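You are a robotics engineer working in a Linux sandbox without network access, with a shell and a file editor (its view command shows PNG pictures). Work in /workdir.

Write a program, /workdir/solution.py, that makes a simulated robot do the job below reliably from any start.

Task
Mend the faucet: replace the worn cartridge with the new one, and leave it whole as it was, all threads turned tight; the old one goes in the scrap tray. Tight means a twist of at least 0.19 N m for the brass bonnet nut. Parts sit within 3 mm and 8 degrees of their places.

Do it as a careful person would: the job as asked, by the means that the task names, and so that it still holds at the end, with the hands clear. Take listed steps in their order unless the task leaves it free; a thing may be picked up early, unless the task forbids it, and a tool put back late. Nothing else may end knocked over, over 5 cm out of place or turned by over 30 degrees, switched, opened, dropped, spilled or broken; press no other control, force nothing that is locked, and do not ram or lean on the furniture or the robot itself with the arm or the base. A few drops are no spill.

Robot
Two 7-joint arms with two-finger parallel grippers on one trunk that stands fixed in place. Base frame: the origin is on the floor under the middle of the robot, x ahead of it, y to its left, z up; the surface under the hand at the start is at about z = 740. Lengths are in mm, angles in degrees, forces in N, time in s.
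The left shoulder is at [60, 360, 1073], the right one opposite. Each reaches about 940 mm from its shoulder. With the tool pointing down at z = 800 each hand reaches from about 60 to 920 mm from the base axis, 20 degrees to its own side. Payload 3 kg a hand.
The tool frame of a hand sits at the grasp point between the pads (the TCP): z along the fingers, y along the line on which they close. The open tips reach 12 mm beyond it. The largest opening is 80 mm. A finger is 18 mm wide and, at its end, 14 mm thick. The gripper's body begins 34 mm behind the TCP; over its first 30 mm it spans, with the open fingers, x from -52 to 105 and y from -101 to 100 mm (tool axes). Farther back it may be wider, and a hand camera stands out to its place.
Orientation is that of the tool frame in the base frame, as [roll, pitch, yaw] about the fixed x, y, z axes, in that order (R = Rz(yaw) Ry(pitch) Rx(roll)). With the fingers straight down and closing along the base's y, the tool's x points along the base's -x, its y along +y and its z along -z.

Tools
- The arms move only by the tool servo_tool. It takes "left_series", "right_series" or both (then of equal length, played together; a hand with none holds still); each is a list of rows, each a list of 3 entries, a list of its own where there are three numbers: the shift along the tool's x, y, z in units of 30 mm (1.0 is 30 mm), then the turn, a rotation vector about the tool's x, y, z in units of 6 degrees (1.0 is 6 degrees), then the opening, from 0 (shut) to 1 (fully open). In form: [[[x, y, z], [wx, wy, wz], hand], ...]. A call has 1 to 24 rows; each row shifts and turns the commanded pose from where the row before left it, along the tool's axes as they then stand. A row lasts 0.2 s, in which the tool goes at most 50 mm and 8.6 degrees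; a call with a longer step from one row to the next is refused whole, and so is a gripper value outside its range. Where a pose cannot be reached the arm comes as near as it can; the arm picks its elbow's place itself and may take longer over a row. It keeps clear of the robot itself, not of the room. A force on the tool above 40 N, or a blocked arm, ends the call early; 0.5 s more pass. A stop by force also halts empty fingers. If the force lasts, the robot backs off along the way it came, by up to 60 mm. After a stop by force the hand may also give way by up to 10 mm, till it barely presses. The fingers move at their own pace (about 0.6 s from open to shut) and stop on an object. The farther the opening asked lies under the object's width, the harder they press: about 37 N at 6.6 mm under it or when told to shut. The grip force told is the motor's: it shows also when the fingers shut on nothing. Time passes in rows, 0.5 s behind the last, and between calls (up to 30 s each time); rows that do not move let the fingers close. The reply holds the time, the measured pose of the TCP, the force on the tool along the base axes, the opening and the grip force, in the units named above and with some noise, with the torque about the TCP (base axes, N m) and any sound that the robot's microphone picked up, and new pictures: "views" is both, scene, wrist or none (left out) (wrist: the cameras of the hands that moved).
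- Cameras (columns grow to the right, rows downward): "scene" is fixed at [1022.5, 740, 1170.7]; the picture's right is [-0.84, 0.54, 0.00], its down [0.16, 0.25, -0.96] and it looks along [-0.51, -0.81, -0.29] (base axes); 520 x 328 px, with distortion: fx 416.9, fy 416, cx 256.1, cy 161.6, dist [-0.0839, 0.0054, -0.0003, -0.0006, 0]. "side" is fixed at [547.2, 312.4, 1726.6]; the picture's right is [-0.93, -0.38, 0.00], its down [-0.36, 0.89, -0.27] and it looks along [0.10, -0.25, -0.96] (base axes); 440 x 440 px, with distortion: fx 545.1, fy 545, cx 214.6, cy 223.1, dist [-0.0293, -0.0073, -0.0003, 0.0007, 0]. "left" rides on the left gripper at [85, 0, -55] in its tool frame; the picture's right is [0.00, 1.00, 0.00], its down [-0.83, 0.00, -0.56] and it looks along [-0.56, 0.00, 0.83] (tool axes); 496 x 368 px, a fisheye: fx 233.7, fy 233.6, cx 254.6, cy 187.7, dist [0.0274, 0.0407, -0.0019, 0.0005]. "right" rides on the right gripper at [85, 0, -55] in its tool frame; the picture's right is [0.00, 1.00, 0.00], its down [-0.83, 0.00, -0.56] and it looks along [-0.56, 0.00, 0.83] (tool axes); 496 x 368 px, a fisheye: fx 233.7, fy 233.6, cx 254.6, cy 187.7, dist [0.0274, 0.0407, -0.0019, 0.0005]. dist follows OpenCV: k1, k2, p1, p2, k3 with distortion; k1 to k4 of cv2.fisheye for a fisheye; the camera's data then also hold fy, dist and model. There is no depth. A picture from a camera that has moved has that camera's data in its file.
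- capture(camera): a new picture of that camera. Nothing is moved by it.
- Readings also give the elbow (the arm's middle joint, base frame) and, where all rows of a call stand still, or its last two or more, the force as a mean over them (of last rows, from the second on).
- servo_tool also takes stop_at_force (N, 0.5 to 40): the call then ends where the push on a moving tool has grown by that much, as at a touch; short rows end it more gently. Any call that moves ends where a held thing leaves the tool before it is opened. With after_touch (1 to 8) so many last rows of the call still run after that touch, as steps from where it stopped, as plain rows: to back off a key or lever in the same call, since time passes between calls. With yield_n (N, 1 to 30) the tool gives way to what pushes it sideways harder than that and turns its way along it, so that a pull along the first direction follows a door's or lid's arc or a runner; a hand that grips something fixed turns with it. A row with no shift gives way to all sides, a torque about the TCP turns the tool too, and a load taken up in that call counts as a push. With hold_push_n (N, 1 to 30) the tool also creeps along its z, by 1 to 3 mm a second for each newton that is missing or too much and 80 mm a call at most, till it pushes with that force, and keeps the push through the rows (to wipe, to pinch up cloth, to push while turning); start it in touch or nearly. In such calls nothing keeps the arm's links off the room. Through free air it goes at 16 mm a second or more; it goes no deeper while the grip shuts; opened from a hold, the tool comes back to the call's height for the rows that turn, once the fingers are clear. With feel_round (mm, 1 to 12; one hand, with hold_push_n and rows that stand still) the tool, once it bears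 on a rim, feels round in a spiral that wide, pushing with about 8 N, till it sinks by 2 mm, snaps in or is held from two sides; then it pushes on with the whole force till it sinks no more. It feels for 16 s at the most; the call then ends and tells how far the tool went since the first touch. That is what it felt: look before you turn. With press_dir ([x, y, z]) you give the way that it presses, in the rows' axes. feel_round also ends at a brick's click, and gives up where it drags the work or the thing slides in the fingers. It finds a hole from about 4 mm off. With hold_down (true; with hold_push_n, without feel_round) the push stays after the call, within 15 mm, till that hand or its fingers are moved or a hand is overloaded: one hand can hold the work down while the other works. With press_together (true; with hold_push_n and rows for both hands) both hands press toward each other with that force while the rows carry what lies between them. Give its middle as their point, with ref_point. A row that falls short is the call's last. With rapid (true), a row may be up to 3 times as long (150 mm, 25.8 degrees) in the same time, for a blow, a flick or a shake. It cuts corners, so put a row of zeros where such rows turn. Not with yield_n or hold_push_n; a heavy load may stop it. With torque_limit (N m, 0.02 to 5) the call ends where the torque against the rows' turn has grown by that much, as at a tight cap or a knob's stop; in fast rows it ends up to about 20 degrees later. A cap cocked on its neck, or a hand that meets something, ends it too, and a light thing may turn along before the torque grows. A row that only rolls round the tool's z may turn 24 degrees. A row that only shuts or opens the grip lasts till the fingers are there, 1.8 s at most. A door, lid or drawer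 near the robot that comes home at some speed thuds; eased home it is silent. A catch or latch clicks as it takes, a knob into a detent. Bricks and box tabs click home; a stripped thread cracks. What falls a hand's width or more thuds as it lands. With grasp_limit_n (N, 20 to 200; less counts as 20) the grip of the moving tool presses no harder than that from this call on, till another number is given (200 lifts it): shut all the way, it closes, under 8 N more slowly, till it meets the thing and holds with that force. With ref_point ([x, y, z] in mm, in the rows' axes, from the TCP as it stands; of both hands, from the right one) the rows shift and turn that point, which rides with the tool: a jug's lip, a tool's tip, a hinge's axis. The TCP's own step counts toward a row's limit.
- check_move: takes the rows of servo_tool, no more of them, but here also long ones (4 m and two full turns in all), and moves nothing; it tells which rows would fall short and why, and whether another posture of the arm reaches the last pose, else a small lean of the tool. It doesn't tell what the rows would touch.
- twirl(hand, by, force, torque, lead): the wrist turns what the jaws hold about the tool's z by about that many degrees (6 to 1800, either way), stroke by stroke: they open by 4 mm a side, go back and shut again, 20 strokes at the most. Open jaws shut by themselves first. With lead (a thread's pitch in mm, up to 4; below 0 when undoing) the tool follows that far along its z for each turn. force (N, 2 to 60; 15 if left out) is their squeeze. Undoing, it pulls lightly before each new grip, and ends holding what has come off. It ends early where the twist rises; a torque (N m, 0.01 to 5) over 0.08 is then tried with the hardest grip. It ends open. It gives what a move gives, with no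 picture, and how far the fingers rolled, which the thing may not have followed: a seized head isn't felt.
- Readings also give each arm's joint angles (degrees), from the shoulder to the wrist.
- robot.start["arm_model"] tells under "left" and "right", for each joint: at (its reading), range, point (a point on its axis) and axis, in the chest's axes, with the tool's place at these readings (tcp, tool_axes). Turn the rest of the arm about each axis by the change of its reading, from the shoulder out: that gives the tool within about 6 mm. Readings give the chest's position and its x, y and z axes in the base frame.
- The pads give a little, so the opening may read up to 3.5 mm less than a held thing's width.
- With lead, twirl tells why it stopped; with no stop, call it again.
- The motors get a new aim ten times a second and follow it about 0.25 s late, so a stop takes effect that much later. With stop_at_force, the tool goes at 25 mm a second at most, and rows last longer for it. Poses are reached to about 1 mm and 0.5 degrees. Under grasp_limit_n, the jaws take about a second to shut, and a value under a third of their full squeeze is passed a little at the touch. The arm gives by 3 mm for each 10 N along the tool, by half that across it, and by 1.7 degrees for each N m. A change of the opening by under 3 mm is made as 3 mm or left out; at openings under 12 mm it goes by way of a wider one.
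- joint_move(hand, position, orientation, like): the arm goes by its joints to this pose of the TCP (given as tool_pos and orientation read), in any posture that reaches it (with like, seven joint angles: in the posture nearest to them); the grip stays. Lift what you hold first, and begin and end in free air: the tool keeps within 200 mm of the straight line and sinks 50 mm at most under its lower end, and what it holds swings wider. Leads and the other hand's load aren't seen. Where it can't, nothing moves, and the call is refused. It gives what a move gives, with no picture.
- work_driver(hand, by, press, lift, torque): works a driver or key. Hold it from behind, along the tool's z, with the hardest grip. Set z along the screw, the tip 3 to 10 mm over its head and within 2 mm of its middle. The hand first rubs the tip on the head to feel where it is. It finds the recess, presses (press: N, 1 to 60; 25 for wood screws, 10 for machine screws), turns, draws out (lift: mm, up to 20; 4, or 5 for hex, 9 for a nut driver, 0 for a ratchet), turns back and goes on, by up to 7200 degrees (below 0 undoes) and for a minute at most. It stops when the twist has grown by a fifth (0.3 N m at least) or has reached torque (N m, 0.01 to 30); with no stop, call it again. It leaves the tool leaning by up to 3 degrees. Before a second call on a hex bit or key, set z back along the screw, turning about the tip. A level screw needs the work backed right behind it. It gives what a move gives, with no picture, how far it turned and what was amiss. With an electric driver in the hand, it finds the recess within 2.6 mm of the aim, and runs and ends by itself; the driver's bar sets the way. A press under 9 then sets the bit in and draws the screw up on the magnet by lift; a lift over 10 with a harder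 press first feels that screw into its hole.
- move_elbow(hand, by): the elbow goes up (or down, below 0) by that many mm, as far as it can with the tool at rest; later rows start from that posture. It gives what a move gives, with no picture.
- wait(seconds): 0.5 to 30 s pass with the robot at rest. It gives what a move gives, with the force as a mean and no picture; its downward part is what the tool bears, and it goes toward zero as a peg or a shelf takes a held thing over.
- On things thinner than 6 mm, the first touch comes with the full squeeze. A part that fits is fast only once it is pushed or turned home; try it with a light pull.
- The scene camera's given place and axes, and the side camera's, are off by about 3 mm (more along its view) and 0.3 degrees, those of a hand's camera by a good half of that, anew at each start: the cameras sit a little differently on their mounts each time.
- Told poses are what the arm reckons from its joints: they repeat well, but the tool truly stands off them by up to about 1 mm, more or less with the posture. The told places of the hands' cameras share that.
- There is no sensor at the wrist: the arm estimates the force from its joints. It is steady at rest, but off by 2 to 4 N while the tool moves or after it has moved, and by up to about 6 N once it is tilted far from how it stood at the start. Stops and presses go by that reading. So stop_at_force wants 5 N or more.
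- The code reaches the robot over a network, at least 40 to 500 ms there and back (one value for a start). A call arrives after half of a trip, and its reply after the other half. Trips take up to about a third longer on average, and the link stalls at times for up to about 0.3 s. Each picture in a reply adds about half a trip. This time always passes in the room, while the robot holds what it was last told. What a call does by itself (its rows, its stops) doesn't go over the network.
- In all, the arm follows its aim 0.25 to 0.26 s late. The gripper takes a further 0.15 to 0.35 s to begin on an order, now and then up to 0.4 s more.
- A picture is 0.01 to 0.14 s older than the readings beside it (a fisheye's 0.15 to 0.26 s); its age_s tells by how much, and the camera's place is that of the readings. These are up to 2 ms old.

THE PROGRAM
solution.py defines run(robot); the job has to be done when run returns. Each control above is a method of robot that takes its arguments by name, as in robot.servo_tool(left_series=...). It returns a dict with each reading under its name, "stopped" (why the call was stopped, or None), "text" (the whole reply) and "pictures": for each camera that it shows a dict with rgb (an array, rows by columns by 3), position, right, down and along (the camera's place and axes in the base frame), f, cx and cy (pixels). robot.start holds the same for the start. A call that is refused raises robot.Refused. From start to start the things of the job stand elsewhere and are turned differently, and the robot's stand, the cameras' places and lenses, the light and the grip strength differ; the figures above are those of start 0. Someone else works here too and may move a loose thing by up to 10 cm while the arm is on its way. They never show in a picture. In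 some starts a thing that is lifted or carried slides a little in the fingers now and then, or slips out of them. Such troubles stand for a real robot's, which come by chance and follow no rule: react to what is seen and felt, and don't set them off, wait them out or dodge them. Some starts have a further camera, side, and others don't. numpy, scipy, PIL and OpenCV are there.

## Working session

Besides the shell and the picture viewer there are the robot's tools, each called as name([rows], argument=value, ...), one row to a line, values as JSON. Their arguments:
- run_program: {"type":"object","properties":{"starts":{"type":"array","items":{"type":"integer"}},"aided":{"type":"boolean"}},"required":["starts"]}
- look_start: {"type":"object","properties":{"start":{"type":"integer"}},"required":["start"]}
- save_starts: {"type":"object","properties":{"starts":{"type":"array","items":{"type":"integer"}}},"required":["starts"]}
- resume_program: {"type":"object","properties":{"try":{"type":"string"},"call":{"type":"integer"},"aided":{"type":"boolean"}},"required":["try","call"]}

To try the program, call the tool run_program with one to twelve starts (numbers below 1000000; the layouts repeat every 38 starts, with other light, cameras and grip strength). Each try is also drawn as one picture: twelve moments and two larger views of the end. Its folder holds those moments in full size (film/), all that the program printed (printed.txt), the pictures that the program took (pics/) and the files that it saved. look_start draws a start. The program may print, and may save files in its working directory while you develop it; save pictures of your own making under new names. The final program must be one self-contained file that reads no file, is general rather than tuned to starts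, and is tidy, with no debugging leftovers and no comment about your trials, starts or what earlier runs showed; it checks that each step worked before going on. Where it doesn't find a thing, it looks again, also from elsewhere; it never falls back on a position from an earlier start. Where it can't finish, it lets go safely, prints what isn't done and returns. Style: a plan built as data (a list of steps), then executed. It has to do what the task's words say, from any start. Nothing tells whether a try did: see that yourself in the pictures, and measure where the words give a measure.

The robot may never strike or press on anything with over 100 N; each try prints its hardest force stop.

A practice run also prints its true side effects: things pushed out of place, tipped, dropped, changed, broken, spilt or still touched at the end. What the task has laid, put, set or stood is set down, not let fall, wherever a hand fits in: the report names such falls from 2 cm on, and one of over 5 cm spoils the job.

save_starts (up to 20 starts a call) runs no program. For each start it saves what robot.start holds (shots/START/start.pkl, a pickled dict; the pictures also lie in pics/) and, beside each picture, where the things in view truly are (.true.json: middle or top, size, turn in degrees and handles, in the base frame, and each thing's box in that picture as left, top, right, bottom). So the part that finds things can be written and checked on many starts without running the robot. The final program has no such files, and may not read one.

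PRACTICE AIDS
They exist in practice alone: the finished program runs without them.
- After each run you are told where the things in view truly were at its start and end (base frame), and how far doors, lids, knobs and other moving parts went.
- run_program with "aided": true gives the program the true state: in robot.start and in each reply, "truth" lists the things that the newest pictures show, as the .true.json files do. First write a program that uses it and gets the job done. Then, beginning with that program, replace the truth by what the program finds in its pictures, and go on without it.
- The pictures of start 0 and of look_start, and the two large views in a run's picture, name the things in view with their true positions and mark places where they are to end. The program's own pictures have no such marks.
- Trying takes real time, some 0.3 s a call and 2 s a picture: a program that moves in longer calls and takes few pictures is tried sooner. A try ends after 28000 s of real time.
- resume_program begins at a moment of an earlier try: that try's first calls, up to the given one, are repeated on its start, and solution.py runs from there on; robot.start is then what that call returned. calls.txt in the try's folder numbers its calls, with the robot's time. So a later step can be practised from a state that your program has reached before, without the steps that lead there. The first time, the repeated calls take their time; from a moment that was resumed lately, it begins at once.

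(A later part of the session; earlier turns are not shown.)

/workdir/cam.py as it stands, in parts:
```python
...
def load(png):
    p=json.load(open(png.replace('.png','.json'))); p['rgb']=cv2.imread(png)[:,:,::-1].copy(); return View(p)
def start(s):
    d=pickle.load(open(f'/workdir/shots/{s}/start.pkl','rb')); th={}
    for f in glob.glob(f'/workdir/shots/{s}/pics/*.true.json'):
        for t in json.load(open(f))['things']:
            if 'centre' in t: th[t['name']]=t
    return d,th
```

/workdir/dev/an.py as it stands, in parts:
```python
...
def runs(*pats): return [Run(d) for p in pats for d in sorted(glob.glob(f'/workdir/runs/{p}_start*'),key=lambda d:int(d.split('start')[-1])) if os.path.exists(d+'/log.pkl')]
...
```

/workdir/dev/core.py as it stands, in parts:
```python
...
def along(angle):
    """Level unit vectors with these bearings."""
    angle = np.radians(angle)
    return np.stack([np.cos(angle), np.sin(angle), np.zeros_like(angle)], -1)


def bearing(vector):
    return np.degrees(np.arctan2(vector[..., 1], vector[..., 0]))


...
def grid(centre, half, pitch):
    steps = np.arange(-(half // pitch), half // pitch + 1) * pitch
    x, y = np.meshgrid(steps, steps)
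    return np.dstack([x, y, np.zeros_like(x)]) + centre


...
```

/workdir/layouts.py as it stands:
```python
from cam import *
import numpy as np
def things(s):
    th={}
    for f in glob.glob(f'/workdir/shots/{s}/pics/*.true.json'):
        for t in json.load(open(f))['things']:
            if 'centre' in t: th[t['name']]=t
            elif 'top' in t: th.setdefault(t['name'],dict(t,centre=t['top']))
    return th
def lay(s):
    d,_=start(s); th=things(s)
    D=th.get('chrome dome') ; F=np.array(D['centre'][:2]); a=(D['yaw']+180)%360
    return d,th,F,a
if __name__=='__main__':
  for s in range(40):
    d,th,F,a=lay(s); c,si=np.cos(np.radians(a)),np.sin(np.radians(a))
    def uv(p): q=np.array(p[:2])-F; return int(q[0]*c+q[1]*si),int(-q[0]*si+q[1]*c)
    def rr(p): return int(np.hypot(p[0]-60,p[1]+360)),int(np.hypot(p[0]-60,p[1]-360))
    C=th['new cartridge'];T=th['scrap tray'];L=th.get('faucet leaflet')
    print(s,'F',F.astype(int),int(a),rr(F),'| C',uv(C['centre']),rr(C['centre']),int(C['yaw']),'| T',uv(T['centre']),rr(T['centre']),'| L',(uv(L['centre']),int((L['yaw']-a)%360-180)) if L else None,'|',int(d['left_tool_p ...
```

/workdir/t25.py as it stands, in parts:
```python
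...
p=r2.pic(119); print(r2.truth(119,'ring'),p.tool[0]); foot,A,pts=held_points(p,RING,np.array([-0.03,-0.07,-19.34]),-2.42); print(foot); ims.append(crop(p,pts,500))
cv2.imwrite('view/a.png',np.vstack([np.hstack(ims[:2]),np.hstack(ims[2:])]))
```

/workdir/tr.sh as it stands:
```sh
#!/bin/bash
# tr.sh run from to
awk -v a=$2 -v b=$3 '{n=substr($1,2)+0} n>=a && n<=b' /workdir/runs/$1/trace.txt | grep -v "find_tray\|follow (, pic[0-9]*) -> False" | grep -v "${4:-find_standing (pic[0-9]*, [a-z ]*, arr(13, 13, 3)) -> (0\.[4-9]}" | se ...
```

run_program(starts=[3,4,5,6,7,8,9,11,12,14,15,16], aided=true)

```text
start 3: the program ran to its end; ended at 492 s after 288 calls; force stops 0; side effects: none; picture: runs/031_start3/film.png
truly, at the start (base frame, mm): new cartridge middle [597.0, -114.0, 777.0], turned -143.0 degrees; faucet lever middle [644.0, 36.0, 879.0], turned -135.0 degrees; chrome dome middle [619.0, 11.0, 834.0], turned -135.0 degrees; scrap tray top [670.0, 180.0, 744.0], turned -136.0 degrees; scrap tray middle [670.0, 180.0, 752.0], turned -136.0 degrees; blue liner tile middle [745.0, 321.0, 748.0], turned -45.0 degrees; green tile middle [764.0, 391.0, 745.0], turned -135.0 degrees; patterned tile middle [820.0, 335.0, 745.0], turned 45.0 degrees; blue liner tile middle [841.0, 226.0, 748.0], turned -45.0 degrees; green tile middle [820.0, 447.0, 745.0], turned -135.0 degrees; long white tile middle [894.0, 261.0, 745.0], turned -45.0 degrees; patterned tile middle [876.0, 391.0, 745.0], turned -135.0 degrees; faucet leaflet middle [861.0, -160.0, 873.0], turned -144.0 degrees
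truly, at the end (base frame, mm): new cartridge middle [621.0, 9.0, 839.0], turned -135.0 degrees; faucet lever middle [644.0, 36.0, 879.0], turned -135.0 degrees; chrome dome middle [619.0, 11.0, 834.0], turned -135.0 degrees; worn cartridge middle [672.0, 177.0, 781.0], turned -150.0 degrees; scrap tray top [670.0, 180.0, 744.0], turned -136.0 degrees; scrap tray middle [670.0, 180.0, 752.0], turned -136.0 degrees; faucet leaflet middle [861.0, -160.0, 873.0], turned -144.0 degrees; blue liner tile middle [841.0, 226.0, 748.0], turned -45.0 degrees
[288] The faucet is mended.

start 4: the program ran to its end; ended at 643 s after 320 calls; force stops 0; side effects: none; picture: runs/031_start4/film.png
truly, at the start (base frame, mm): new cartridge middle [738.0, 56.0, 777.0], turned 92.0 degrees; faucet lever middle [780.0, -70.0, 879.0], turned -90.0 degrees; chrome dome middle [780.0, -105.0, 834.0], turned -90.0 degrees; scrap tray top [635.0, -78.0, 744.0], turned -85.0 degrees; blue liner tile middle [650.0, 204.0, 748.0], turned 0.0 degrees; patterned tile middle [693.0, 267.0, 745.0], turned 90.0 degrees; blue liner tile middle [785.0, 204.0, 748.0], turned 0.0 degrees; green tile middle [614.0, 267.0, 745.0], turned -90.0 degrees; long white tile middle [798.0, 267.0, 745.0], turned 0.0 degrees; patterned tile middle [693.0, 346.0, 745.0], turned -90.0 degrees; green tile middle [614.0, 346.0, 745.0], turned -90.0 degrees; long white tile middle [798.0, 346.0, 745.0], turned 0.0 degrees; scrap tray middle [635.0, -78.0, 752.0], turned -85.0 degrees
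truly, at the end (base frame, mm): new cartridge middle [781.0, -105.0, 839.0], turned -90.0 degrees; faucet lever middle [779.0, -70.0, 879.0], turned -90.0 degrees; chrome dome middle [780.0, -105.0, 834.0], turned -90.0 degrees; worn cartridge middle [636.0, -78.0, 781.0], turned -100.0 degrees; scrap tray top [635.0, -78.0, 744.0], turned -85.0 degrees; scrap tray middle [635.0, -78.0, 752.0], turned -85.0 degrees; faucet leaflet middle [1025.0, -64.0, 873.0], turned -87.0 degrees; green tile middle [614.0, 346.0, 745.0], turned -90.0 degrees; blue liner tile middle [785.0, 204.0, 748.0], turned 0.0 degrees; green tile middle [614.0, 267.0, 745.0], turned -90.0 degrees
[140] While trying to push in the new cartridge: the new cartridge is not where it should be.
[320] The faucet is mended.

start 5: the program ran to its end; ended at 573 s after 316 calls; force stops 0; side effects: none; picture: runs/031_start5/film.png
truly, at the start (base frame, mm): new cartridge middle [437.0, 3.0, 777.0], turned 56.0 degrees; faucet lever middle [644.0, -35.0, 879.0], turned -135.0 degrees; chrome dome middle [619.0, -60.0, 834.0], turned -135.0 degrees; scrap tray top [661.0, 122.0, 744.0], turned -168.0 degrees; scrap tray middle [661.0, 122.0, 752.0], turned -168.0 degrees; blue liner tile middle [745.0, 250.0, 748.0], turned -45.0 degrees; faucet leaflet middle [912.0, -207.0, 873.0], turned -124.0 degrees; green tile middle [764.0, 320.0, 745.0], turned -135.0 degrees
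truly, at the end (base frame, mm): new cartridge middle [621.0, -62.0, 839.0], turned -135.0 degrees; faucet lever middle [644.0, -35.0, 879.0], turned -135.0 degrees; chrome dome middle [619.0, -60.0, 834.0], turned -135.0 degrees; worn cartridge middle [662.0, 118.0, 781.0], turned -150.0 degrees; scrap tray top [661.0, 122.0, 744.0], turned -168.0 degrees; scrap tray middle [661.0, 122.0, 752.0], turned -168.0 degrees; faucet leaflet middle [912.0, -207.0, 873.0], turned -124.0 degrees; blue liner tile middle [841.0, 155.0, 748.0], turned -45.0 degrees
[316] The faucet is mended.

start 6: the program ran to its end; ended at 578 s after 374 calls; force stops 0; side effects: none; picture: runs/031_start6/film.png
truly, at the start (base frame, mm): new cartridge middle [476.0, 3.0, 777.0], turned 50.0 degrees; faucet lever middle [644.0, -35.0, 879.0], turned -135.0 degrees; chrome dome middle [619.0, -60.0, 834.0], turned -135.0 degrees; scrap tray top [560.0, 105.0, 744.0], turned -141.0 degrees; scrap tray middle [560.0, 105.0, 752.0], turned -141.0 degrees; blue liner tile middle [745.0, 250.0, 748.0], turned -45.0 degrees; green tile middle [764.0, 320.0, 745.0], turned -135.0 degrees; faucet leaflet middle [866.0, -166.0, 873.0], turned -120.0 degrees; blue liner tile middle [841.0, 155.0, 748.0], turned -45.0 degrees; patterned tile middle [820.0, 264.0, 745.0], turned 45.0 degrees
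truly, at the end (base frame, mm): new cartridge middle [621.0, -61.0, 839.0], turned -135.0 degrees; limit ring middle [730.0, 152.0, 744.0], turned -178.0 degrees; faucet lever middle [603.0, -207.0, 760.0], turned -165.0 degrees; brass bonnet nut middle [427.0, -72.0, 761.0], turned -86.0 degrees; chrome dome middle [511.0, -144.0, 764.0], turned -135.0 degrees; worn cartridge middle [563.0, 104.0, 781.0], turned -100.0 degrees; scrap tray top [560.0, 105.0, 744.0], turned -141.0 degrees; scrap tray middle [560.0, 105.0, 752.0], turned -141.0 degrees; blue liner tile middle [745.0, 250.0, 748.0], turned -45.0 degrees; blue liner tile middle [841.0, 155.0, 748.0], turned -45.0 degrees; green tile middle [764.0, 320.0, 745.0], turned -135.0 degrees; patterned tile middle [820.0, 264.0, 745.0], turned 45.0 degrees; long white tile middle [894.0, 190.0, 745.0], turned -45.0 degrees; green tile middle [820.0, 376.0, 745.0], turned -135.0 degrees; patterned tile middle [876.0, 320.0, 745.0], turned -135.0 degrees
[290] While trying to put the ring back: the ring does not stay straight in the jaws.
[373] While trying to put the ring back: there is no room for the hand with the ring.
[373] While trying to put the ring back: there is no room for the hand with the ring.
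[373] While trying to put the ring back: there is no room for the hand with the ring.
[374] Not done: put the ring back; put the nut back; tighten the nut; push the dome back on; push the lever back on; take the hand away.

start 7: the program ran to its end; ended at 562 s after 331 calls; force stops 0; side effects: none; picture: runs/031_start7/film.png
truly, at the start (base frame, mm): new cartridge middle [392.0, -486.0, 777.0], turned -120.0 degrees; faucet lever middle [531.0, -530.0, 879.0], turned -180.0 degrees; chrome dome middle [495.0, -530.0, 834.0], turned -180.0 degrees; scrap tray top [568.0, -404.0, 744.0], turned -152.0 degrees; scrap tray middle [568.0, -404.0, 752.0], turned -152.0 degrees
truly, at the end (base frame, mm): new cartridge middle [495.0, -532.0, 839.0], turned 180.0 degrees; faucet lever middle [531.0, -530.0, 879.0], turned 180.0 degrees; chrome dome middle [495.0, -530.0, 834.0], turned -180.0 degrees; worn cartridge middle [571.0, -406.0, 781.0], turned -140.0 degrees; scrap tray top [568.0, -404.0, 744.0], turned -152.0 degrees; scrap tray middle [568.0, -404.0, 752.0], turned -152.0 degrees; faucet leaflet middle [600.0, -785.0, 873.0], turned 180.0 degrees; blue liner tile middle [804.0, -535.0, 748.0], turned -90.0 degrees
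[331] The faucet is mended.

start 8: the program ran to its end; ended at 611 s after 316 calls; force stops 0; side effects: none; picture: runs/031_start8/film.png
truly, at the start (base frame, mm): new cartridge middle [572.0, -262.0, 777.0], turned -135.0 degrees; faucet lever middle [714.0, -106.0, 879.0], turned -135.0 degrees; chrome dome middle [689.0, -131.0, 834.0], turned -135.0 degrees; scrap tray top [624.0, -35.0, 744.0], turned -106.0 degrees; scrap tray middle [624.0, -35.0, 752.0], turned -106.0 degrees; blue liner tile middle [816.0, 180.0, 748.0], turned -45.0 degrees; green tile middle [835.0, 250.0, 745.0], turned -135.0 degrees; patterned tile middle [891.0, 194.0, 745.0], turned 45.0 degrees
truly, at the end (base frame, mm): new cartridge middle [691.0, -132.0, 839.0], turned -135.0 degrees; faucet lever middle [715.0, -105.0, 879.0], turned -135.0 degrees; chrome dome middle [689.0, -131.0, 834.0], turned -135.0 degrees; worn cartridge middle [627.0, -36.0, 781.0], turned -100.0 degrees; scrap tray top [624.0, -35.0, 744.0], turned -106.0 degrees; scrap tray middle [624.0, -35.0, 752.0], turned -106.0 degrees; faucet leaflet middle [958.0, -258.0, 873.0], turned -124.0 degrees; blue liner tile middle [911.0, 84.0, 748.0], turned -45.0 degrees
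[177] While trying to put the ring back: the ring slipped out of the jaws.
[316] The faucet is mended.

start 9: the program ran to its end; ended at 556 s after 325 calls; force stops 0; side effects: none; picture: runs/031_start9/film.png
truly, at the start (base frame, mm): new cartridge middle [510.0, -20.0, 777.0], turned -27.0 degrees; faucet lever middle [644.0, -35.0, 879.0], turned -135.0 degrees; chrome dome middle [619.0, -60.0, 834.0], turned -135.0 degrees; scrap tray top [717.0, 122.0, 744.0], turned -132.0 degrees; blue liner tile middle [745.0, 250.0, 748.0], turned -45.0 degrees; scrap tray middle [717.0, 122.0, 752.0], turned -132.0 degrees; green tile middle [764.0, 320.0, 745.0], turned -135.0 degrees; patterned tile middle [820.0, 264.0, 745.0], turned 45.0 degrees; green tile middle [820.0, 376.0, 745.0], turned -135.0 degrees; blue liner tile middle [841.0, 155.0, 748.0], turned -45.0 degrees
truly, at the end (base frame, mm): new cartridge middle [621.0, -62.0, 839.0], turned -135.0 degrees; faucet lever middle [644.0, -35.0, 879.0], turned -135.0 degrees; chrome dome middle [619.0, -60.0, 834.0], turned -135.0 degrees; worn cartridge middle [719.0, 120.0, 781.0], turned -150.0 degrees; scrap tray top [717.0, 122.0, 744.0], turned -132.0 degrees; scrap tray middle [717.0, 122.0, 752.0], turned -132.0 degrees; faucet leaflet middle [927.0, -182.0, 873.0], turned -147.0 degrees; blue liner tile middle [841.0, 155.0, 748.0], turned -45.0 degrees
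[325] The faucet is mended.

start 11: the program ran to its end; ended at 112 s after 70 calls; force stops 4, the hardest at 56 N; side effects: mixer nut is still touched; picture: runs/031_start11/film.png
truly, at the start (base frame, mm): new cartridge middle [466.0, 35.0, 777.0], turned 142.0 degrees; faucet lever middle [530.0, -80.0, 879.0], turned -180.0 degrees; chrome dome middle [495.0, -80.0, 834.0], turned -180.0 degrees; scrap tray top [687.0, -52.0, 744.0], turned -168.0 degrees; faucet leaflet middle [665.0, -285.0, 873.0], turned 179.0 degrees; cover plate middle [786.0, -629.0, 869.0], turned 90.0 degrees; cover plate middle [786.0, -629.0, 863.0], turned 89.0 degrees
truly, at the end (base frame, mm): new cartridge middle [466.0, 35.0, 777.0], turned 142.0 degrees; limit ring middle [495.0, -80.0, 844.0], turned -180.0 degrees; faucet lever middle [661.0, 77.0, 760.0], turned 180.0 degrees; brass bonnet nut middle [495.0, -80.0, 834.0], turned 17.0 degrees; chrome dome middle [363.0, -32.0, 764.0], turned 120.0 degrees; worn cartridge middle [495.0, -82.0, 839.0], turned -180.0 degrees; scrap tray top [687.0, -52.0, 744.0], turned -168.0 degrees; scrap tray middle [687.0, -52.0, 752.0], turned -168.0 degrees; faucet leaflet middle [665.0, -285.0, 873.0], turned 179.0 degrees; blue liner tile middle [804.0, -85.0, 748.0], turned -90.0 degrees; blue liner tile middle [804.0, 50.0, 748.0], turned -90.0 degrees; long white tile middle [867.0, -98.0, 745.0], turned -90.0 degrees; patterned tile middle [867.0, 7.0, 745.0], turned 0.0 degrees; green tile middle [867.0, 86.0, 745.0], turned -180.0 degrees
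[65] While trying to unscrew the nut: the arm was stopped: stopped in row 4 (right hand): the arm was blocked (forearm on something outside); the commanded pose is now the measured one.
[66] While trying to take off the nut: the arm was stopped: stopped in row 1 (right hand): the arm was blocked (forearm on something outside); the commanded pose is now the measured one.
[67] While trying to take off the nut: the arm was stopped: stopped in row 2 (right hand): the force on the tool passed its limit at 40 N (the readings are from after the stop); the commanded pose is now t
[68] While trying to take off the nut: the arm was stopped: stopped in row 2 (right hand): the force on the tool passed its limit at 55 N (the readings are from after the stop); the commanded pose is now t
[69] While trying to take off the nut: the arm was stopped: stopped in row 2 (right hand): the force on the tool passed its limit at 56 N (the readings are from after the stop); the commanded pose is now t
[70] While letting go: the arm was stopped: stopped in row 2 (right hand): the force on the tool passed its limit at 50 N (the readings are from after the stop); the commanded pose is now the measured one.
[70] Not done: take off the nut; take off the ring; put the worn cartridge in the tray; push in the new cartridge; put the ring back; put the nut back; tighten the nut; push the dome back on; push the leve

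start 12: the program ran to its end; ended at 499 s after 299 calls; force stops 0; side effects: none; picture: runs/031_start12/film.png
truly, at the start (base frame, mm): new cartridge middle [597.0, -69.0, 777.0], turned 156.0 degrees; faucet lever middle [714.0, -106.0, 879.0], turned -135.0 degrees; chrome dome middle [689.0, -131.0, 834.0], turned -135.0 degrees; scrap tray top [700.0, 50.0, 744.0], turned -131.0 degrees; scrap tray middle [700.0, 50.0, 752.0], turned -131.0 degrees
truly, at the end (base frame, mm): new cartridge middle [691.0, -132.0, 839.0], turned -135.0 degrees; faucet lever middle [715.0, -106.0, 879.0], turned -135.0 degrees; chrome dome middle [689.0, -131.0, 834.0], turned -135.0 degrees; worn cartridge middle [704.0, 50.0, 781.0], turned -100.0 degrees; scrap tray top [700.0, 50.0, 744.0], turned -131.0 degrees; scrap tray middle [700.0, 50.0, 752.0], turned -131.0 degrees; faucet leaflet middle [1004.0, -258.0, 873.0], turned -145.0 degrees; blue liner tile middle [911.0, 84.0, 748.0], turned -45.0 degrees; blue liner tile middle [816.0, 180.0, 748.0], turned -45.0 degrees
[299] The faucet is mended.

start 14: the program ran to its end; ended at 544 s after 320 calls; force stops 0; side effects: none; picture: runs/031_start14/film.png
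truly, at the start (base frame, mm): new cartridge middle [561.0, -7.0, 777.0], turned -37.0 degrees; faucet lever middle [644.0, -35.0, 879.0], turned -135.0 degrees; chrome dome middle [619.0, -60.0, 834.0], turned -135.0 degrees; scrap tray top [610.0, 114.0, 744.0], turned -136.0 degrees; scrap tray middle [610.0, 114.0, 752.0], turned -136.0 degrees; blue liner tile middle [745.0, 250.0, 748.0], turned -45.0 degrees; green tile middle [764.0, 320.0, 745.0], turned -135.0 degrees; blue liner tile middle [841.0, 155.0, 748.0], turned -45.0 degrees; patterned tile middle [820.0, 264.0, 745.0], turned 45.0 degrees; faucet leaflet middle [819.0, -142.0, 873.0], turned -126.0 degrees; long white tile middle [894.0, 190.0, 745.0], turned -45.0 degrees; green tile middle [820.0, 376.0, 745.0], turned -135.0 degrees; patterned tile middle [876.0, 320.0, 745.0], turned -135.0 degrees
truly, at the end (base frame, mm): new cartridge middle [620.0, -61.0, 839.0], turned -135.0 degrees; faucet lever middle [644.0, -35.0, 879.0], turned -135.0 degrees; chrome dome middle [619.0, -60.0, 834.0], turned -135.0 degrees; worn cartridge middle [612.0, 113.0, 781.0], turned -100.0 degrees; scrap tray top [610.0, 114.0, 744.0], turned -136.0 degrees; faucet leaflet middle [819.0, -142.0, 873.0], turned -126.0 degrees; scrap tray middle [610.0, 114.0, 752.0], turned -136.0 degrees; blue liner tile middle [841.0, 155.0, 748.0], turned -45.0 degrees
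[192] While trying to put the nut back: the nut did not come between the jaws.
[320] The faucet is mended.

start 15: the program ran to its end; ended at 512 s after 305 calls; force stops 0; side effects: none; picture: runs/031_start15/film.png
truly, at the start (base frame, mm): new cartridge middle [775.0, -217.0, 777.0], turned -51.0 degrees; faucet lever middle [714.0, -106.0, 879.0], turned -135.0 degrees; chrome dome middle [689.0, -131.0, 834.0], turned -135.0 degrees; scrap tray top [795.0, 61.0, 744.0], turned -103.0 degrees; scrap tray middle [795.0, 61.0, 752.0], turned -103.0 degrees; blue liner tile middle [816.0, 180.0, 748.0], turned -45.0 degrees
truly, at the end (base frame, mm): new cartridge middle [691.0, -132.0, 839.0], turned -135.0 degrees; faucet lever middle [715.0, -106.0, 879.0], turned -135.0 degrees; chrome dome middle [689.0, -131.0, 834.0], turned -135.0 degrees; worn cartridge middle [801.0, 38.0, 781.0], turned -176.0 degrees; scrap tray top [795.0, 61.0, 744.0], turned -103.0 degrees; scrap tray middle [795.0, 61.0, 752.0], turned -103.0 degrees; faucet leaflet middle [1013.0, -255.0, 873.0], turned -133.0 degrees; blue liner tile middle [911.0, 84.0, 748.0], turned -45.0 degrees
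[305] The faucet is mended.

start 16: the program ran to its end; ended at 581 s after 308 calls; force stops 0; side effects: none; picture: runs/031_start16/film.png
truly, at the start (base frame, mm): new cartridge middle [490.0, -99.0, 777.0], turned 22.0 degrees; faucet lever middle [608.0, 0.0, 879.0], turned -135.0 degrees; chrome dome middle [583.0, -25.0, 834.0], turned -135.0 degrees; scrap tray top [418.0, -14.0, 744.0], turned 85.0 degrees; blue liner tile middle [710.0, 286.0, 748.0], turned -45.0 degrees; scrap tray middle [418.0, -14.0, 752.0], turned 85.0 degrees; blue liner tile middle [805.0, 190.0, 748.0], turned -45.0 degrees; green tile middle [729.0, 356.0, 745.0], turned -135.0 degrees; faucet leaflet middle [907.0, -129.0, 873.0], turned -149.0 degrees; patterned tile middle [785.0, 300.0, 745.0], turned 45.0 degrees; long white tile middle [859.0, 226.0, 745.0], turned -45.0 degrees; green tile middle [785.0, 412.0, 745.0], turned -135.0 degrees
truly, at the end (base frame, mm): new cartridge middle [585.0, -26.0, 839.0], turned -135.0 degrees; faucet lever middle [609.0, 1.0, 879.0], turned -135.0 degrees; chrome dome middle [583.0, -25.0, 834.0], turned -135.0 degrees; worn cartridge middle [420.0, -15.0, 781.0], turned -100.0 degrees; scrap tray top [418.0, -14.0, 744.0], turned 85.0 degrees; scrap tray middle [418.0, -14.0, 752.0], turned 85.0 degrees; faucet leaflet middle [907.0, -129.0, 873.0], turned -149.0 degrees; blue liner tile middle [805.0, 190.0, 748.0], turned -45.0 degrees
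[308] The faucet is mended.
```

```bash
cd /workdir; ./tr.sh 031_start11 50 72 | cut -c1-170; python - <<'E'
from dev.an import *
r=Run('031_start11')
for i,c in enumerate(r.L['calls']):
    if c[0]=='servo_tool' and (i>52 or i%6==0): print(i+1,c[2]['right_joint angles'],c[2]['right_elbow'],c[2]['right_tool_pos'])
E
```

```text
[50]    mv9 t80.3 [363.4, -32.3, 934.3] [-179.9, 0.2, -164.2] F[0.9, 0.2, -1.4] Tz0.02 g55.8   
[51] find_standing (pic51, new cartridge) -> (0.00, None)
[51] find_standing (pic51, new cartridge) -> (0.00, None)
[51] find_standing (pic51, lever) -> (0.11, [620.56  67.82 740.  ])
[51] find_standing (pic51, lever) -> (0.27, [739.25  40.9  740.  ])
[51] find_held (pic51, Hold(dome,[ -0.  -0. -38.],p0.0,y-75.0), [363.4 -32.3 934.3]) -> (0.56, [  0.05   0.1  -37.26], -0.73) 0.8s
[51] Hold(dome,[  0.05   0.1  -37.26],p-0.7,y-75.0)
[52]    mv2 t83.1 [363.1, -31.8, 872.5] [180.0, 0.2, -164.7] F[0.7, -0.6, 0.1] Tz0.1 g55.8   
[53]    mv23 t88.3 [363.0, -32.1, 784.1] [-179.9, 0.2, -164.7] F[0.5, 0.5, -0.6] Tz0.08 g55.8 {'saf': 7}  
[54]    mv8 t90.0 [363.3, -32.3, 777.9] [-179.9, 0.2, -164.7] F[0.2, -0.9, 1.3] Tz0.17 g55.8 {'saf': 7} STOP row 5 : force 
[54] > release (, [363.92 -32.09 740.  ])
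[55]    mv1 t91.2 [363.3, -32.3, 777.9] [-179.9, 0.2, -164.7] F[0.1, -0.7, 1.0] Tz0.16 g71.1   
[56]    mv3 t92.4 [362.3, -32.1, 828.1] [-179.9, 0.0, -164.7] F[0.6, 0.4, -0.6] Tz-0.11 g71.1   
[57] find_standing (pic57, dome) -> (0.64, [363.62 -32.29 740.  ])
[57] STEP unscrew the nut
[58]    mv4 t94.2 [363.3, -31.8, 935.0] [-180.0, 0.0, -164.6] F[0.4, 0.8, -0.7] Tz-0.09 g71.1   
[59]    mv9 t96.8 [494.7, -80.6, 934.5] [-179.8, 0.2, 132.6] F[0.0, 0.3, 0.0] Tz-0.07 g71.1   
[60]    mv3 t98.0 [495.7, -79.5, 849.6] [-179.9, -0.3, 132.7] F[0.0, 0.1, 0.1] Tz0.03 g71.1   
[61]    mv1 t98.8 [495.6, -79.9, 844.2] [-179.9, -0.3, 132.7] F[-0.4, -0.2, 1.5] Tz0.11 g71.1   
[61] > grip (, nut)
[62]    mv1 t100.5 [495.7, -80.2, 844.3] [-179.9, 0.1, 132.7] F[0.9, 0.0, 1.1] Tz0.21 g49.0   
[63]    mv1 t101.4 [495.7, -80.2, 844.3] [-179.9, 0.1, 132.7] F[1.5, 0.5, -2.0] Tz0.21 g49.0   [(-180.0, 833.0)]
[64]    mv16 t105.6 [494.9, -79.9, 845.0] [180.0, -0.5, -31.1] F[1.2, 1.1, -0.4] Tz0.03 g49.0 {'tl': 1.0} STOP row 14 : the arm was blocked; the commanded pose is now the
[65]    mv4 t107.4 [494.8, -79.9, 845.0] [-179.9, -0.2, -30.8] F[4.0, 1.4, -0.3] Tz-0.05 g49.0  STOP row 4 : the arm was blocked (forearm on something outside); the comma
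[65] PRINT While trying to unscrew the nut: the arm was stopped: row 4 : the arm was blocked (forearm on something outside); the commanded pose is now the measured one.
[65] STEP unscrew the nut
[65] STEP take off the nut
[65] > take (, nut)
[66]    mv3 t108.1 [494.8, -79.9, 844.9] [180.0, -0.4, -30.8] F[1.1, 0.1, 0.4] Tz0.02 g49.0  STOP row 1 : the arm was blocked (forearm on something outside); the commande
[66] PRINT While trying to take off the nut: the arm was stopped: row 1 : the arm was blocked (forearm on something outside); the commanded pose is now the measured one.
[66] STEP take off the nut
[66] > take (, nut)
[67]    mv3 t109.0 [494.8, -79.9, 845.3] [180.0, -0.3, -30.8] F[2.9, 1.8, -1.0] Tz0.01 g49.3  STOP row 2 : the force on the tool passed its limit at 40 N (the readings ar
[67] PRINT While trying to take off the nut: the arm was stopped: row 2 : the force on the tool passed its limit at 40 N (the readings are from after the stop); the comma
[67] STEP take off the nut
[67] > take (, nut)
[68]    mv3 t109.9 [494.8, -79.9, 845.3] [180.0, -0.3, -30.8] F[4.2, 2.7, -1.6] Tz0.06 g49.3  STOP row 2 : the force on the tool passed its limit at 55 N (the readings ar
[68] PRINT While trying to take off the nut: the arm was stopped: row 2 : the force on the tool passed its limit at 55 N (the readings are from after the stop); the comma
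[68] STEP take off the nut
[68] > take (, nut)
[69]    mv3 t110.9 [494.8, -79.9, 845.3] [180.0, -0.3, -30.8] F[4.5, 3.9, -3.9] Tz0.04 g49.3  STOP row 2 : the force on the tool passed its limit at 56 N (the readings ar
[69] PRINT While trying to take off the nut: the arm was stopped: row 2 : the force on the tool passed its limit at 56 N (the readings are from after the stop); the comma
[69] > set_down (, )
[70]    mv3 t111.8 [494.8, -79.9, 845.3] [180.0, -0.3, -30.8] F[1.5, 0.5, -0.3] Tz-0.03 g49.3  STOP row 2 : the force on the tool passed its limit at 50 N (the readings a
[70] PRINT While letting go: the arm was stopped: row 2 : the force on the tool passed its limit at 50 N (the readings are from after the stop); the commanded pose is now
[70] PRINT Not done: take off the nut; take off the ring; put the worn cartridge in the tray; push in the new cartridge; put the ring back; put the nut back; tighten the 
1 [0.8, -11.7, 0.0, 136.6, 0.0, 55.1, 0.7] [77.0, -360.0, 1399.0] [527.3, -353.8, 1040.3]
13 [-31.8, -7.7, 62.8, 125.8, 8.5, 58.2, -181.5] [94.0, -295.0, 1390.9] [497.2, -80.2, 1050.0]
19 [-12.8, 9.3, 45.4, 132.3, -10.1, 41.5, -63.6] [177.8, -327.0, 1375.9] [497.8, -79.5, 934.9]
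25 [3.8, 7.3, 28.9, 132.7, -5.2, 40.8, 88.8] [169.1, -312.9, 1376.9] [497.3, -79.2, 935.0]
31 [-1.8, 12.9, 33.9, 133.7, -12.3, 36.0, 40.9] [198.9, -318.1, 1366.1] [495.3, -80.5, 896.3]
37 [16.5, 45.4, 26.6, 89.3, -27.4, 49.0, 53.2] [315.0, -246.1, 1242.0] [620.2, 75.6, 856.2]
43 [16.6, 37.5, 27.1, 89.5, -22.2, 55.7, 50.5] [289.0, -252.0, 1278.9] [615.7, 75.7, 935.5]
49 [-19.2, 10.1, 52.0, 132.7, -12.1, 41.8, -33.8] [181.1, -332.9, 1375.1] [495.2, -79.8, 934.8]
54 [6.4, 26.5, 33.0, 142.7, -45.3, 20.1, 64.8] [255.9, -292.8, 1324.9] [363.3, -32.3, 777.9]
55 [6.4, 26.5, 33.0, 142.7, -45.3, 20.1, 64.8] [255.9, -292.8, 1324.9] [363.3, -32.3, 777.9]
56 [-2.8, 17.9, 45.0, 145.9, -31.7, 24.6, 54.7] [215.0, -309.1, 1355.9] [362.3, -32.1, 828.1]
58 [-13.8, -9.1, 62.1, 146.2, 12.8, 38.8, 22.6] [66.0, -286.1, 1391.0] [363.3, -31.8, 935.0]
59 [-23.2, 11.1, 55.9, 132.7, -14.1, 42.1, 90.2] [184.0, -339.0, 1374.0] [494.7, -80.6, 934.5]
60 [-12.9, 23.9, 43.4, 132.5, -29.7, 33.5, 100.7] [251.0, -345.1, 1337.9] [495.7, -79.5, 849.6]
61 [-12.2, 24.5, 42.5, 132.4, -30.5, 32.9, 101.3] [254.0, -345.1, 1335.2] [495.6, -79.9, 844.2]
62 [-11.8, 24.4, 42.2, 132.4, -30.9, 33.0, 101.7] [253.0, -344.1, 1335.8] [495.7, -80.2, 844.3]
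63 [-11.8, 24.4, 42.2, 132.4, -30.9, 33.0, 101.7] [253.0, -344.1, 1335.8] [495.7, -80.2, 844.3]
64 [-37.5, 47.9, 69.3, 129.1, -63.5, 51.3, -74.7] [308.0, -453.9, 1263.2] [494.9, -79.9, 845.0]
65 [-36.7, 46.2, 68.2, 129.2, -61.6, 49.8, -76.0] [306.0, -447.8, 1270.0] [494.8, -79.9, 845.0]
66 [-37.4, 47.8, 69.2, 129.0, -63.3, 51.2, -75.2] [308.1, -452.9, 1263.9] [494.8, -79.9, 844.9]
67 [-37.4, 47.7, 69.2, 129.0, -63.0, 51.2, -75.3] [308.1, -452.9, 1263.9] [494.8, -79.9, 845.3]
68 [-37.3, 47.5, 69.1, 129.0, -62.9, 51.0, -75.3] [308.1, -452.1, 1264.9] [494.8, -79.9, 845.3]
69 [-37.3, 47.4, 69.0, 129.1, -62.8, 50.9, -75.4] [308.1, -452.1, 1264.9] [494.8, -79.9, 845.3]
70 [-37.2, 47.3, 68.9, 129.0, -62.7, 50.9, -75.5] [307.9, -451.0, 1266.0] [494.8, -79.9, 845.3]
```

View /workdir/runs/031_start11/film.png

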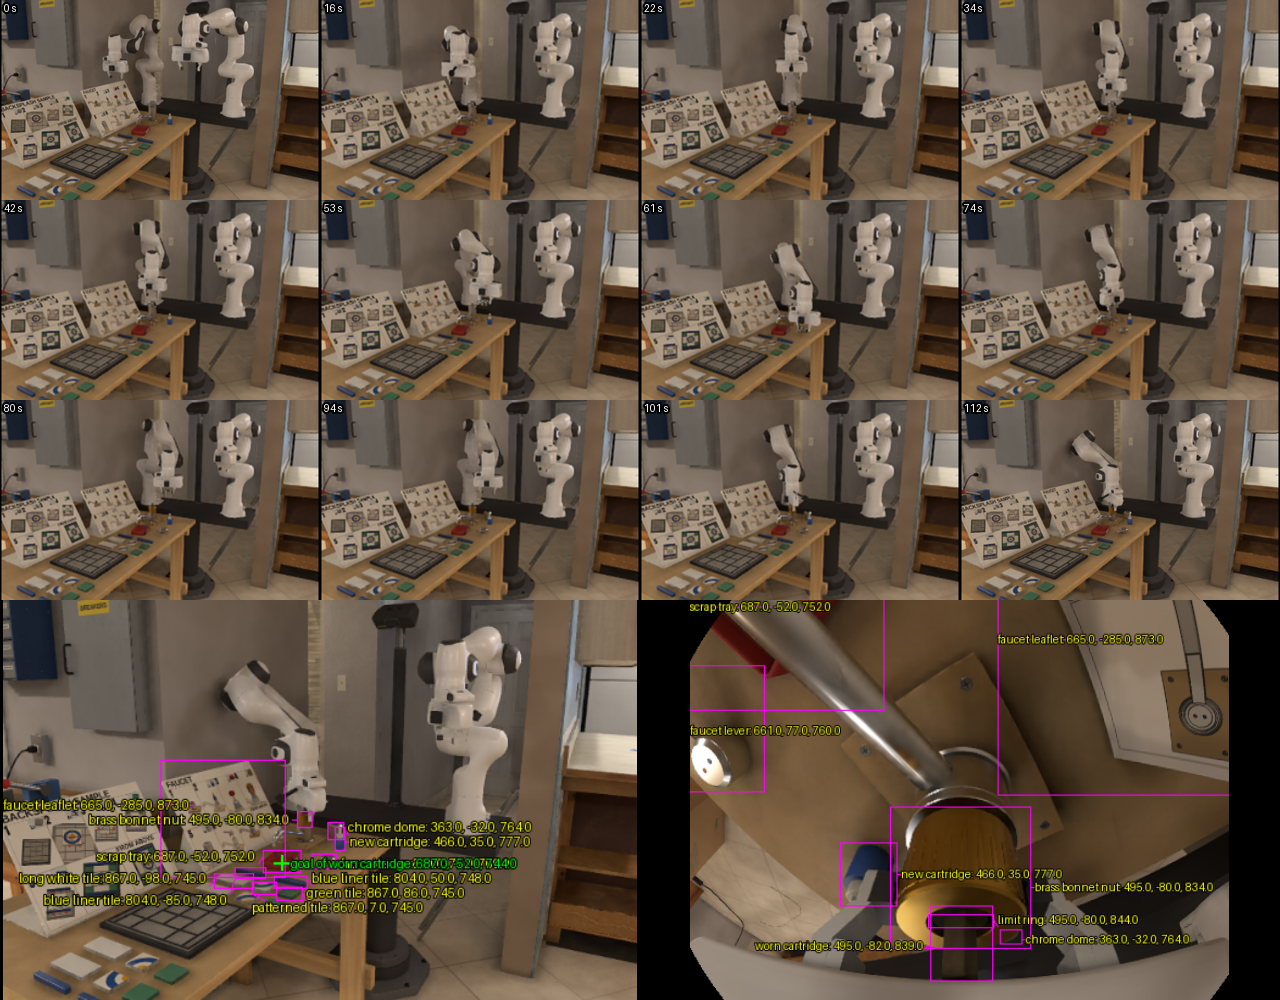

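```bash
cd /workdir; cat > t27.py <<'E'
from dev.an import *
import matplotlib; matplotlib.use('Agg'); import matplotlib.pyplot as plt
R=runs(*sys.argv[1:]); fig,ax=plt.subplots(6,3,figsize=(16,13)); ax=ax.ravel()
for a,r in zip(ax,R):
    side=r.L['side']; sh=np.array([60,360 if side=='left' else -360,1073.]); rows=[]
    for i,c in enumerate(r.L['calls']):
        if c[0]=='servo_tool' and side+'_series' in c[1] and 'refused' not in c[2]:
            e=np.array(c[2][side+'_elbow'])-sh; t=np.array(c[2][side+'_tool_pos'])-sh; w=along(bearing(t)+90)
            rows.append((i,e@w,e[1],c[2][side+'_joint angles'][6]))
    rows=np.array(rows); a.plot(rows[:,0],rows[:,1],rows[:,0],rows[:,2],rows[:,0],rows[:,3],lw=0.8); a.set_title(f'{r.start} {side} {r.L["bench"]["faucet"].foot[:2].round()} yaw{r.L["bench"]["faucet"].yaw:.0f}',fontsize=9); a.grid()
plt.tight_layout(); plt.savefig('view/a.png',dpi=80)
E
python t27.py 029 031; python - <<'E'
import pickle
s=pickle.load(open('/workdir/shots/0/start.pkl','rb')); print(s['arm_model']['right'])
E
```

```text
{'at': [6.08, 5.8, 5.06, 107.79, -0.51, 66.46, 11.34], 'range': [[-164.0, 164.0], [-99.0, 99.0], [-164.0, 164.0], [6.0, 174.0], [-164.0, 164.0], [-33.0, 179.0], [-209.0, 119.0]], 'point': [[60.0, -360.0, 0.0], [60.0, -360.0, 0.0], [91.8, -356.6, 314.4], [172.3, -340.7, 306.1], [549.9, -265.9, 228.1], [549.9, -265.9, 228.1], [636.1, -248.5, 121.1]], 'axis': [[0.0, 0.0, 1.0], [-0.1059, 0.9944, 0.0], [0.1006, 0.0107, 0.9949], [-0.1927, 0.9812, 0.0089], [0.8987, 0.1801, -0.3998], [-0.1962, 0.9806, 0.0007], [-0.0007, 0.0006, -1.0]], 'slides': [False, False, False, False, False, False, False], 'tcp': [636.1, -248.5, 21.1], 'tool_axes': [[-1.0, 0.0005, 0.0007], [0.0005, 1.0, 0.0006], [-0.0007, 0.0006, -1.0]]}Traceback (most recent call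 last):
  File "/workdir/t27.py", line 2, in <module>
    import matplotlib; matplotlib.use('Agg'); import matplotlib.pyplot as plt
    ^^^^^^^^^^^^^^^^^
ModuleNotFoundError: No module named 'matplotlib'
```

View /workdir/view/a.png

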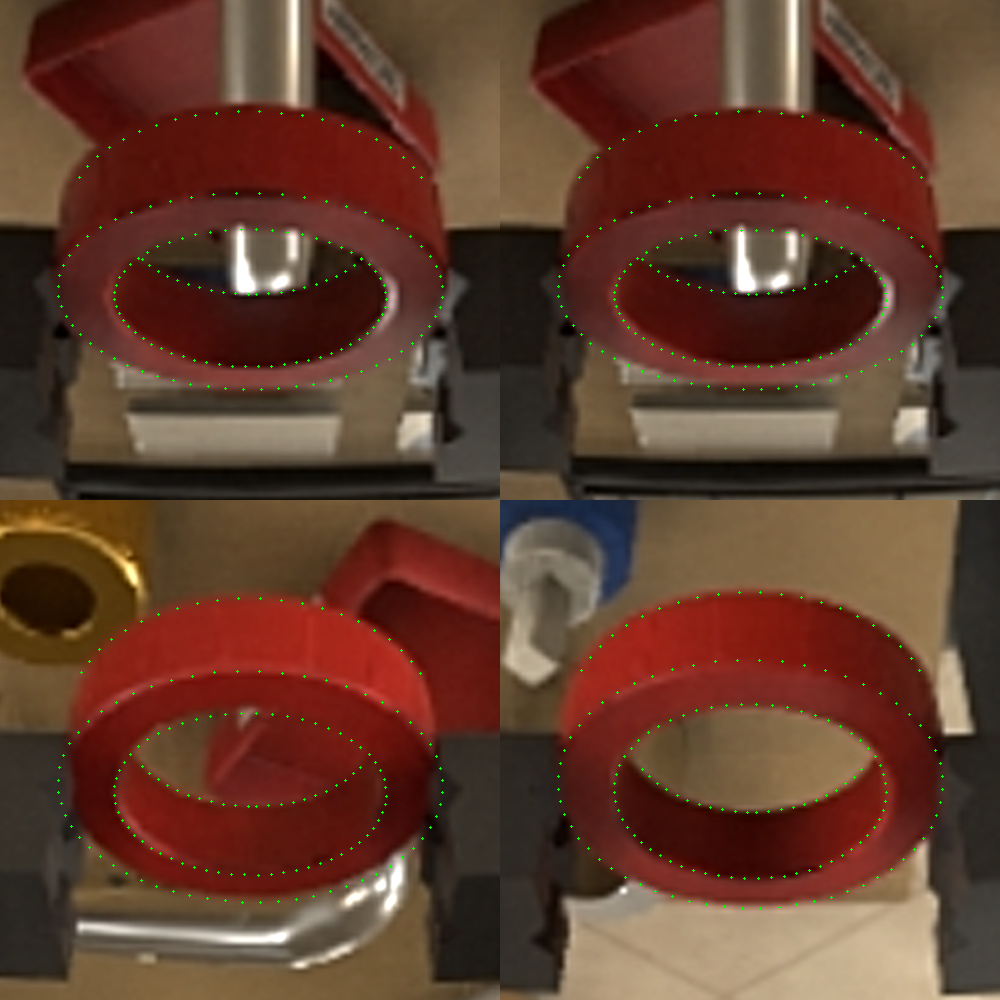

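```bash
cd /workdir; cat > t27.py <<'E'
from dev.an import *
R=runs(*sys.argv[1:]); ims=[]
for r in R:
    side=r.L['side']; sh=np.array([60,360 if side=='left' else -360,1073.]); rows=[]
    for i,c in enumerate(r.L['calls']):
        if c[0]=='servo_tool' and side+'_series' in c[1] and 'refused' not in c[2]:
            e=np.array(c[2][side+'_elbow'])-sh; t=np.array(c[2][side+'_tool_pos'])-sh; w=along(bearing(t)+90)
            rows.append((i,e@w,e[1],c[2][side+'_joint angles'][6]/2))
    rows=np.array(rows); im=np.full((170,430,3),255,np.uint8)
    for y in (-200,-100,0,100,200): cv2.line(im,(0,int(85-y/3)),(430,int(85-y/3)),(200,200,200))
    for k,col in ((3,(150,220,150)),(1,(0,0,255)),(2,(255,0,0))): cv2.polylines(im,[np.int32(np.c_[rows[:,0]*1.2,85-rows[:,k]/3])],False,col)
    cv2.putText(im,f'{r.start} {side} {r.L["bench"]["faucet"].foot[:2].round()} yaw{r.L["bench"]["faucet"].yaw:.0f}',(2,12),0,0.45,(0,0,0)); ims.append(im)
while len(ims)%3: ims.append(ims[0]*0)
cv2.imwrite('view/a.png',np.vstack([np.hstack(ims[i:i+3]) for i in range(0,len(ims),3)]))
E
python t27.py 029 031; grep -n "wall\|leaflet" layouts.py | head; python layouts.py 2>/dev/null | head -45
```

```text
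19:    C=th['new cartridge'];T=th['scrap tray'];L=th.get('faucet leaflet')
0 F [619 -60] 45 (634, 699) | C (-92, 140) (516, 551) 97 | T (103, 128) (712, 598) | L ((137, -188), 1) | 1040 1094
1 F [ 780 -105] 90 (763, 857) | C (22, 105) (674, 757) 163 | T (165, 46) (794, 737) | L None | 1075 1045
2 F [654  46] 45 (719, 671) | C (-127, -78) (616, 723) -120 | T (102, 81) (811, 636) | L None | 1063 1122
3 F [619  11] 45 (670, 659) | C (-103, -72) (590, 716) -143 | T (155, 83) (814, 636) | L ((50, -292), -9) | 1047 1078
4 F [ 780 -105] 90 (763, 857) | C (161, 42) (795, 743) 92 | T (26, 145) (640, 722) | L None | 1073 1108
5 F [619 -60] 45 (634, 699) | C (-84, 173) (523, 519) 56 | T (158, 98) (770, 646) | L ((103, -311), 11) | 1077 1092
6 F [619 -60] 45 (634, 699) | C (-56, 145) (552, 548) 50 | T (74, 158) (682, 561) | L ((99, -249), 15) | 1059 1120
7 F [ 495 -530] 0 (467, 990) | C (-103, 44) (355, 908) -120 | T (73, 126) (509, 917) | L None | 1127 1133
8 F [ 689 -131] 45 (669, 797) | C (-175, -9) (521, 805) -135 | T (21, 113) (650, 688) | L None | 1057 1038
9 F [619 -60] 45 (634, 699) | C (-48, 105) (564, 588) -27 | T (197, 59) (814, 698) | L None | 1063 1090
10 F [654 -95] 45 (650, 748) | C (-107, 48) (532, 693) 86 | T (183, -8) (827, 801) | L None | 1140 1073
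11 F [495 -80] 0 (517, 618) | C (-29, 115) (566, 520) 142 | T (192, 28) (698, 750) | L ((170, -205), -1) | 1143 1040
12 F [ 689 -131] 45 (669, 797) | C (-21, 108) (610, 687) 156 | T (135, 120) (760, 711) | L None | 1066 1133
13 F [ 689 -131] 45 (669, 797) | C (32, -77) (733, 879) 99 | T (211, 88) (840, 768) | L None | 1099 1098
14 F [619 -60] 45 (634, 699) | C (-3, 78) (612, 621) -37 | T (116, 129) (726, 602) | L ((83, -199), 9) | 1092 1122
15 F [ 689 -131] 45 (669, 797) | C (0, -121) (729, 918) -51 | T (210, 60) (847, 793) | L None | 1122 1055
16 F [583 -25] 45 (621, 649) | C (-118, 13) (503, 628) 22 | T (-108, 124) (497, 517) | L ((155, -302), -14) | 1042 1064
17 F [780  -5] 90 (802, 807) | C (-105, 90) (677, 786) -105 | T (95, 116) (753, 661) | L None | 1065 1106
18 F [689  11] 45 (730, 719) | C (-159, 151) (548, 541) 62 | T (177, 160) (884, 650) | L None | 1058 1144
19 F [619  11] 45 (670, 659) | C (183, -24) (855, 744) 154 | T (143, 99) (801, 615) | L ((62, -256), 6) | 1071 1068
20 F [ 780 -105] 90 (763, 857) | C (116, 30) (783, 773) 42 | T (121, 142) (690, 672) | L None | 1088 1144
21 F [ 689 -131] 45 (669, 797) | C (-152, 79) (497, 714) -38 | T (85, 119) (711, 696) | L None | 1045 1074
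22 F [583 -25] 45 (621, 649) | C (-106, 74) (503, 567) 11 | T (183, 115) (790, 596) | L None | 1102 1045
23 F [619  11] 45 (670, 659) | C (-79, 115) (578, 530) -24 | T (129, 154) (787, 560) | L ((103, -222), 6) | 1120 1049
24 F [619  11] 45 (670, 659) | C (-62, -74) (629, 721) 8 | T (74, 126) (731, 561) | L None | 1120 1088
25 F [583 -25] 45 (621, 649) | C (37, 133) (644, 526) 173 | T (154, 49) (765, 643) | L ((77, -262), -5) | 1086 1092
26 F [619  11] 45 (670, 659) | C (-89, -82) (607, 727) 94 | T (162, 72) (822, 649) | L None | 1099 1116
27 F [689 -60] 45 (696, 756) | C (-142, -92) (608, 834) 28 | T (51, 115) (718, 657) | L None | 1088 1128
28 F [689 -60] 45 (696, 756) | C (-127, 64) (555, 677) 48 | T (205, 68) (878, 760) | L None | 1108 1066
29 F [654 -95] 45 (650, 748) | C (15, 161) (627, 591) 151 | T (144, 86) (766, 698) | L ((97, -254), -15) | 1135 1108
30 F [619 -60] 45 (634, 699) | C (-92, 9) (543, 683) 130 | T (125, 73) (741, 658) | L ((54, -208), 3) | 1113 1059
31 F [654 -95] 45 (650, 748) | C (137, 96) (757, 686) 124 | T (210, 6) (848, 797) | L None | 1039 1044
32 F [654 -95] 45 (650, 748) | C (-134, -11) (532, 753) -175 | T (110, 132) (724, 643) | L None | 1050 1127
33 F [619 -60] 45 (634, 699) | C (156, 94) (768, 650) -134 | T (24, 157) (632, 548) | L None | 1146 1046
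34 F [ 689 -131] 45 (669, 797) | C (-83, 140) (542, 652) 21 | T (144, 145) (763, 690) | L None | 1084 1056
35 F [ 689 -131] 45 (669, 797) | C (-55, 86) (585, 706) 14 | T (138, 120) (762, 712) | L None | 1114 1073
36 F [654 -95] 45 (650, 748) | C (-97, -36) (576, 778) 151 | T (17, 132) (633, 620) | L ((104, -253), -16) | 1043 1046
37 F [619 -60] 45 (634, 699) | C (-38, 77) (578, 617) -64 | T (104, 110) (715, 616) | L None | 1117 1057
38 F [619 -60] 45 (634, 699) | C (-92, 140) (516, 551) 97 | T (103, 128) (712, 598) | L None | 1118 1107
39 F [ 780 -105] 90 (763, 857) | C (22, 105) (674, 757) 163 | T (165, 46) (794, 737) | L None | 1140 1067
```

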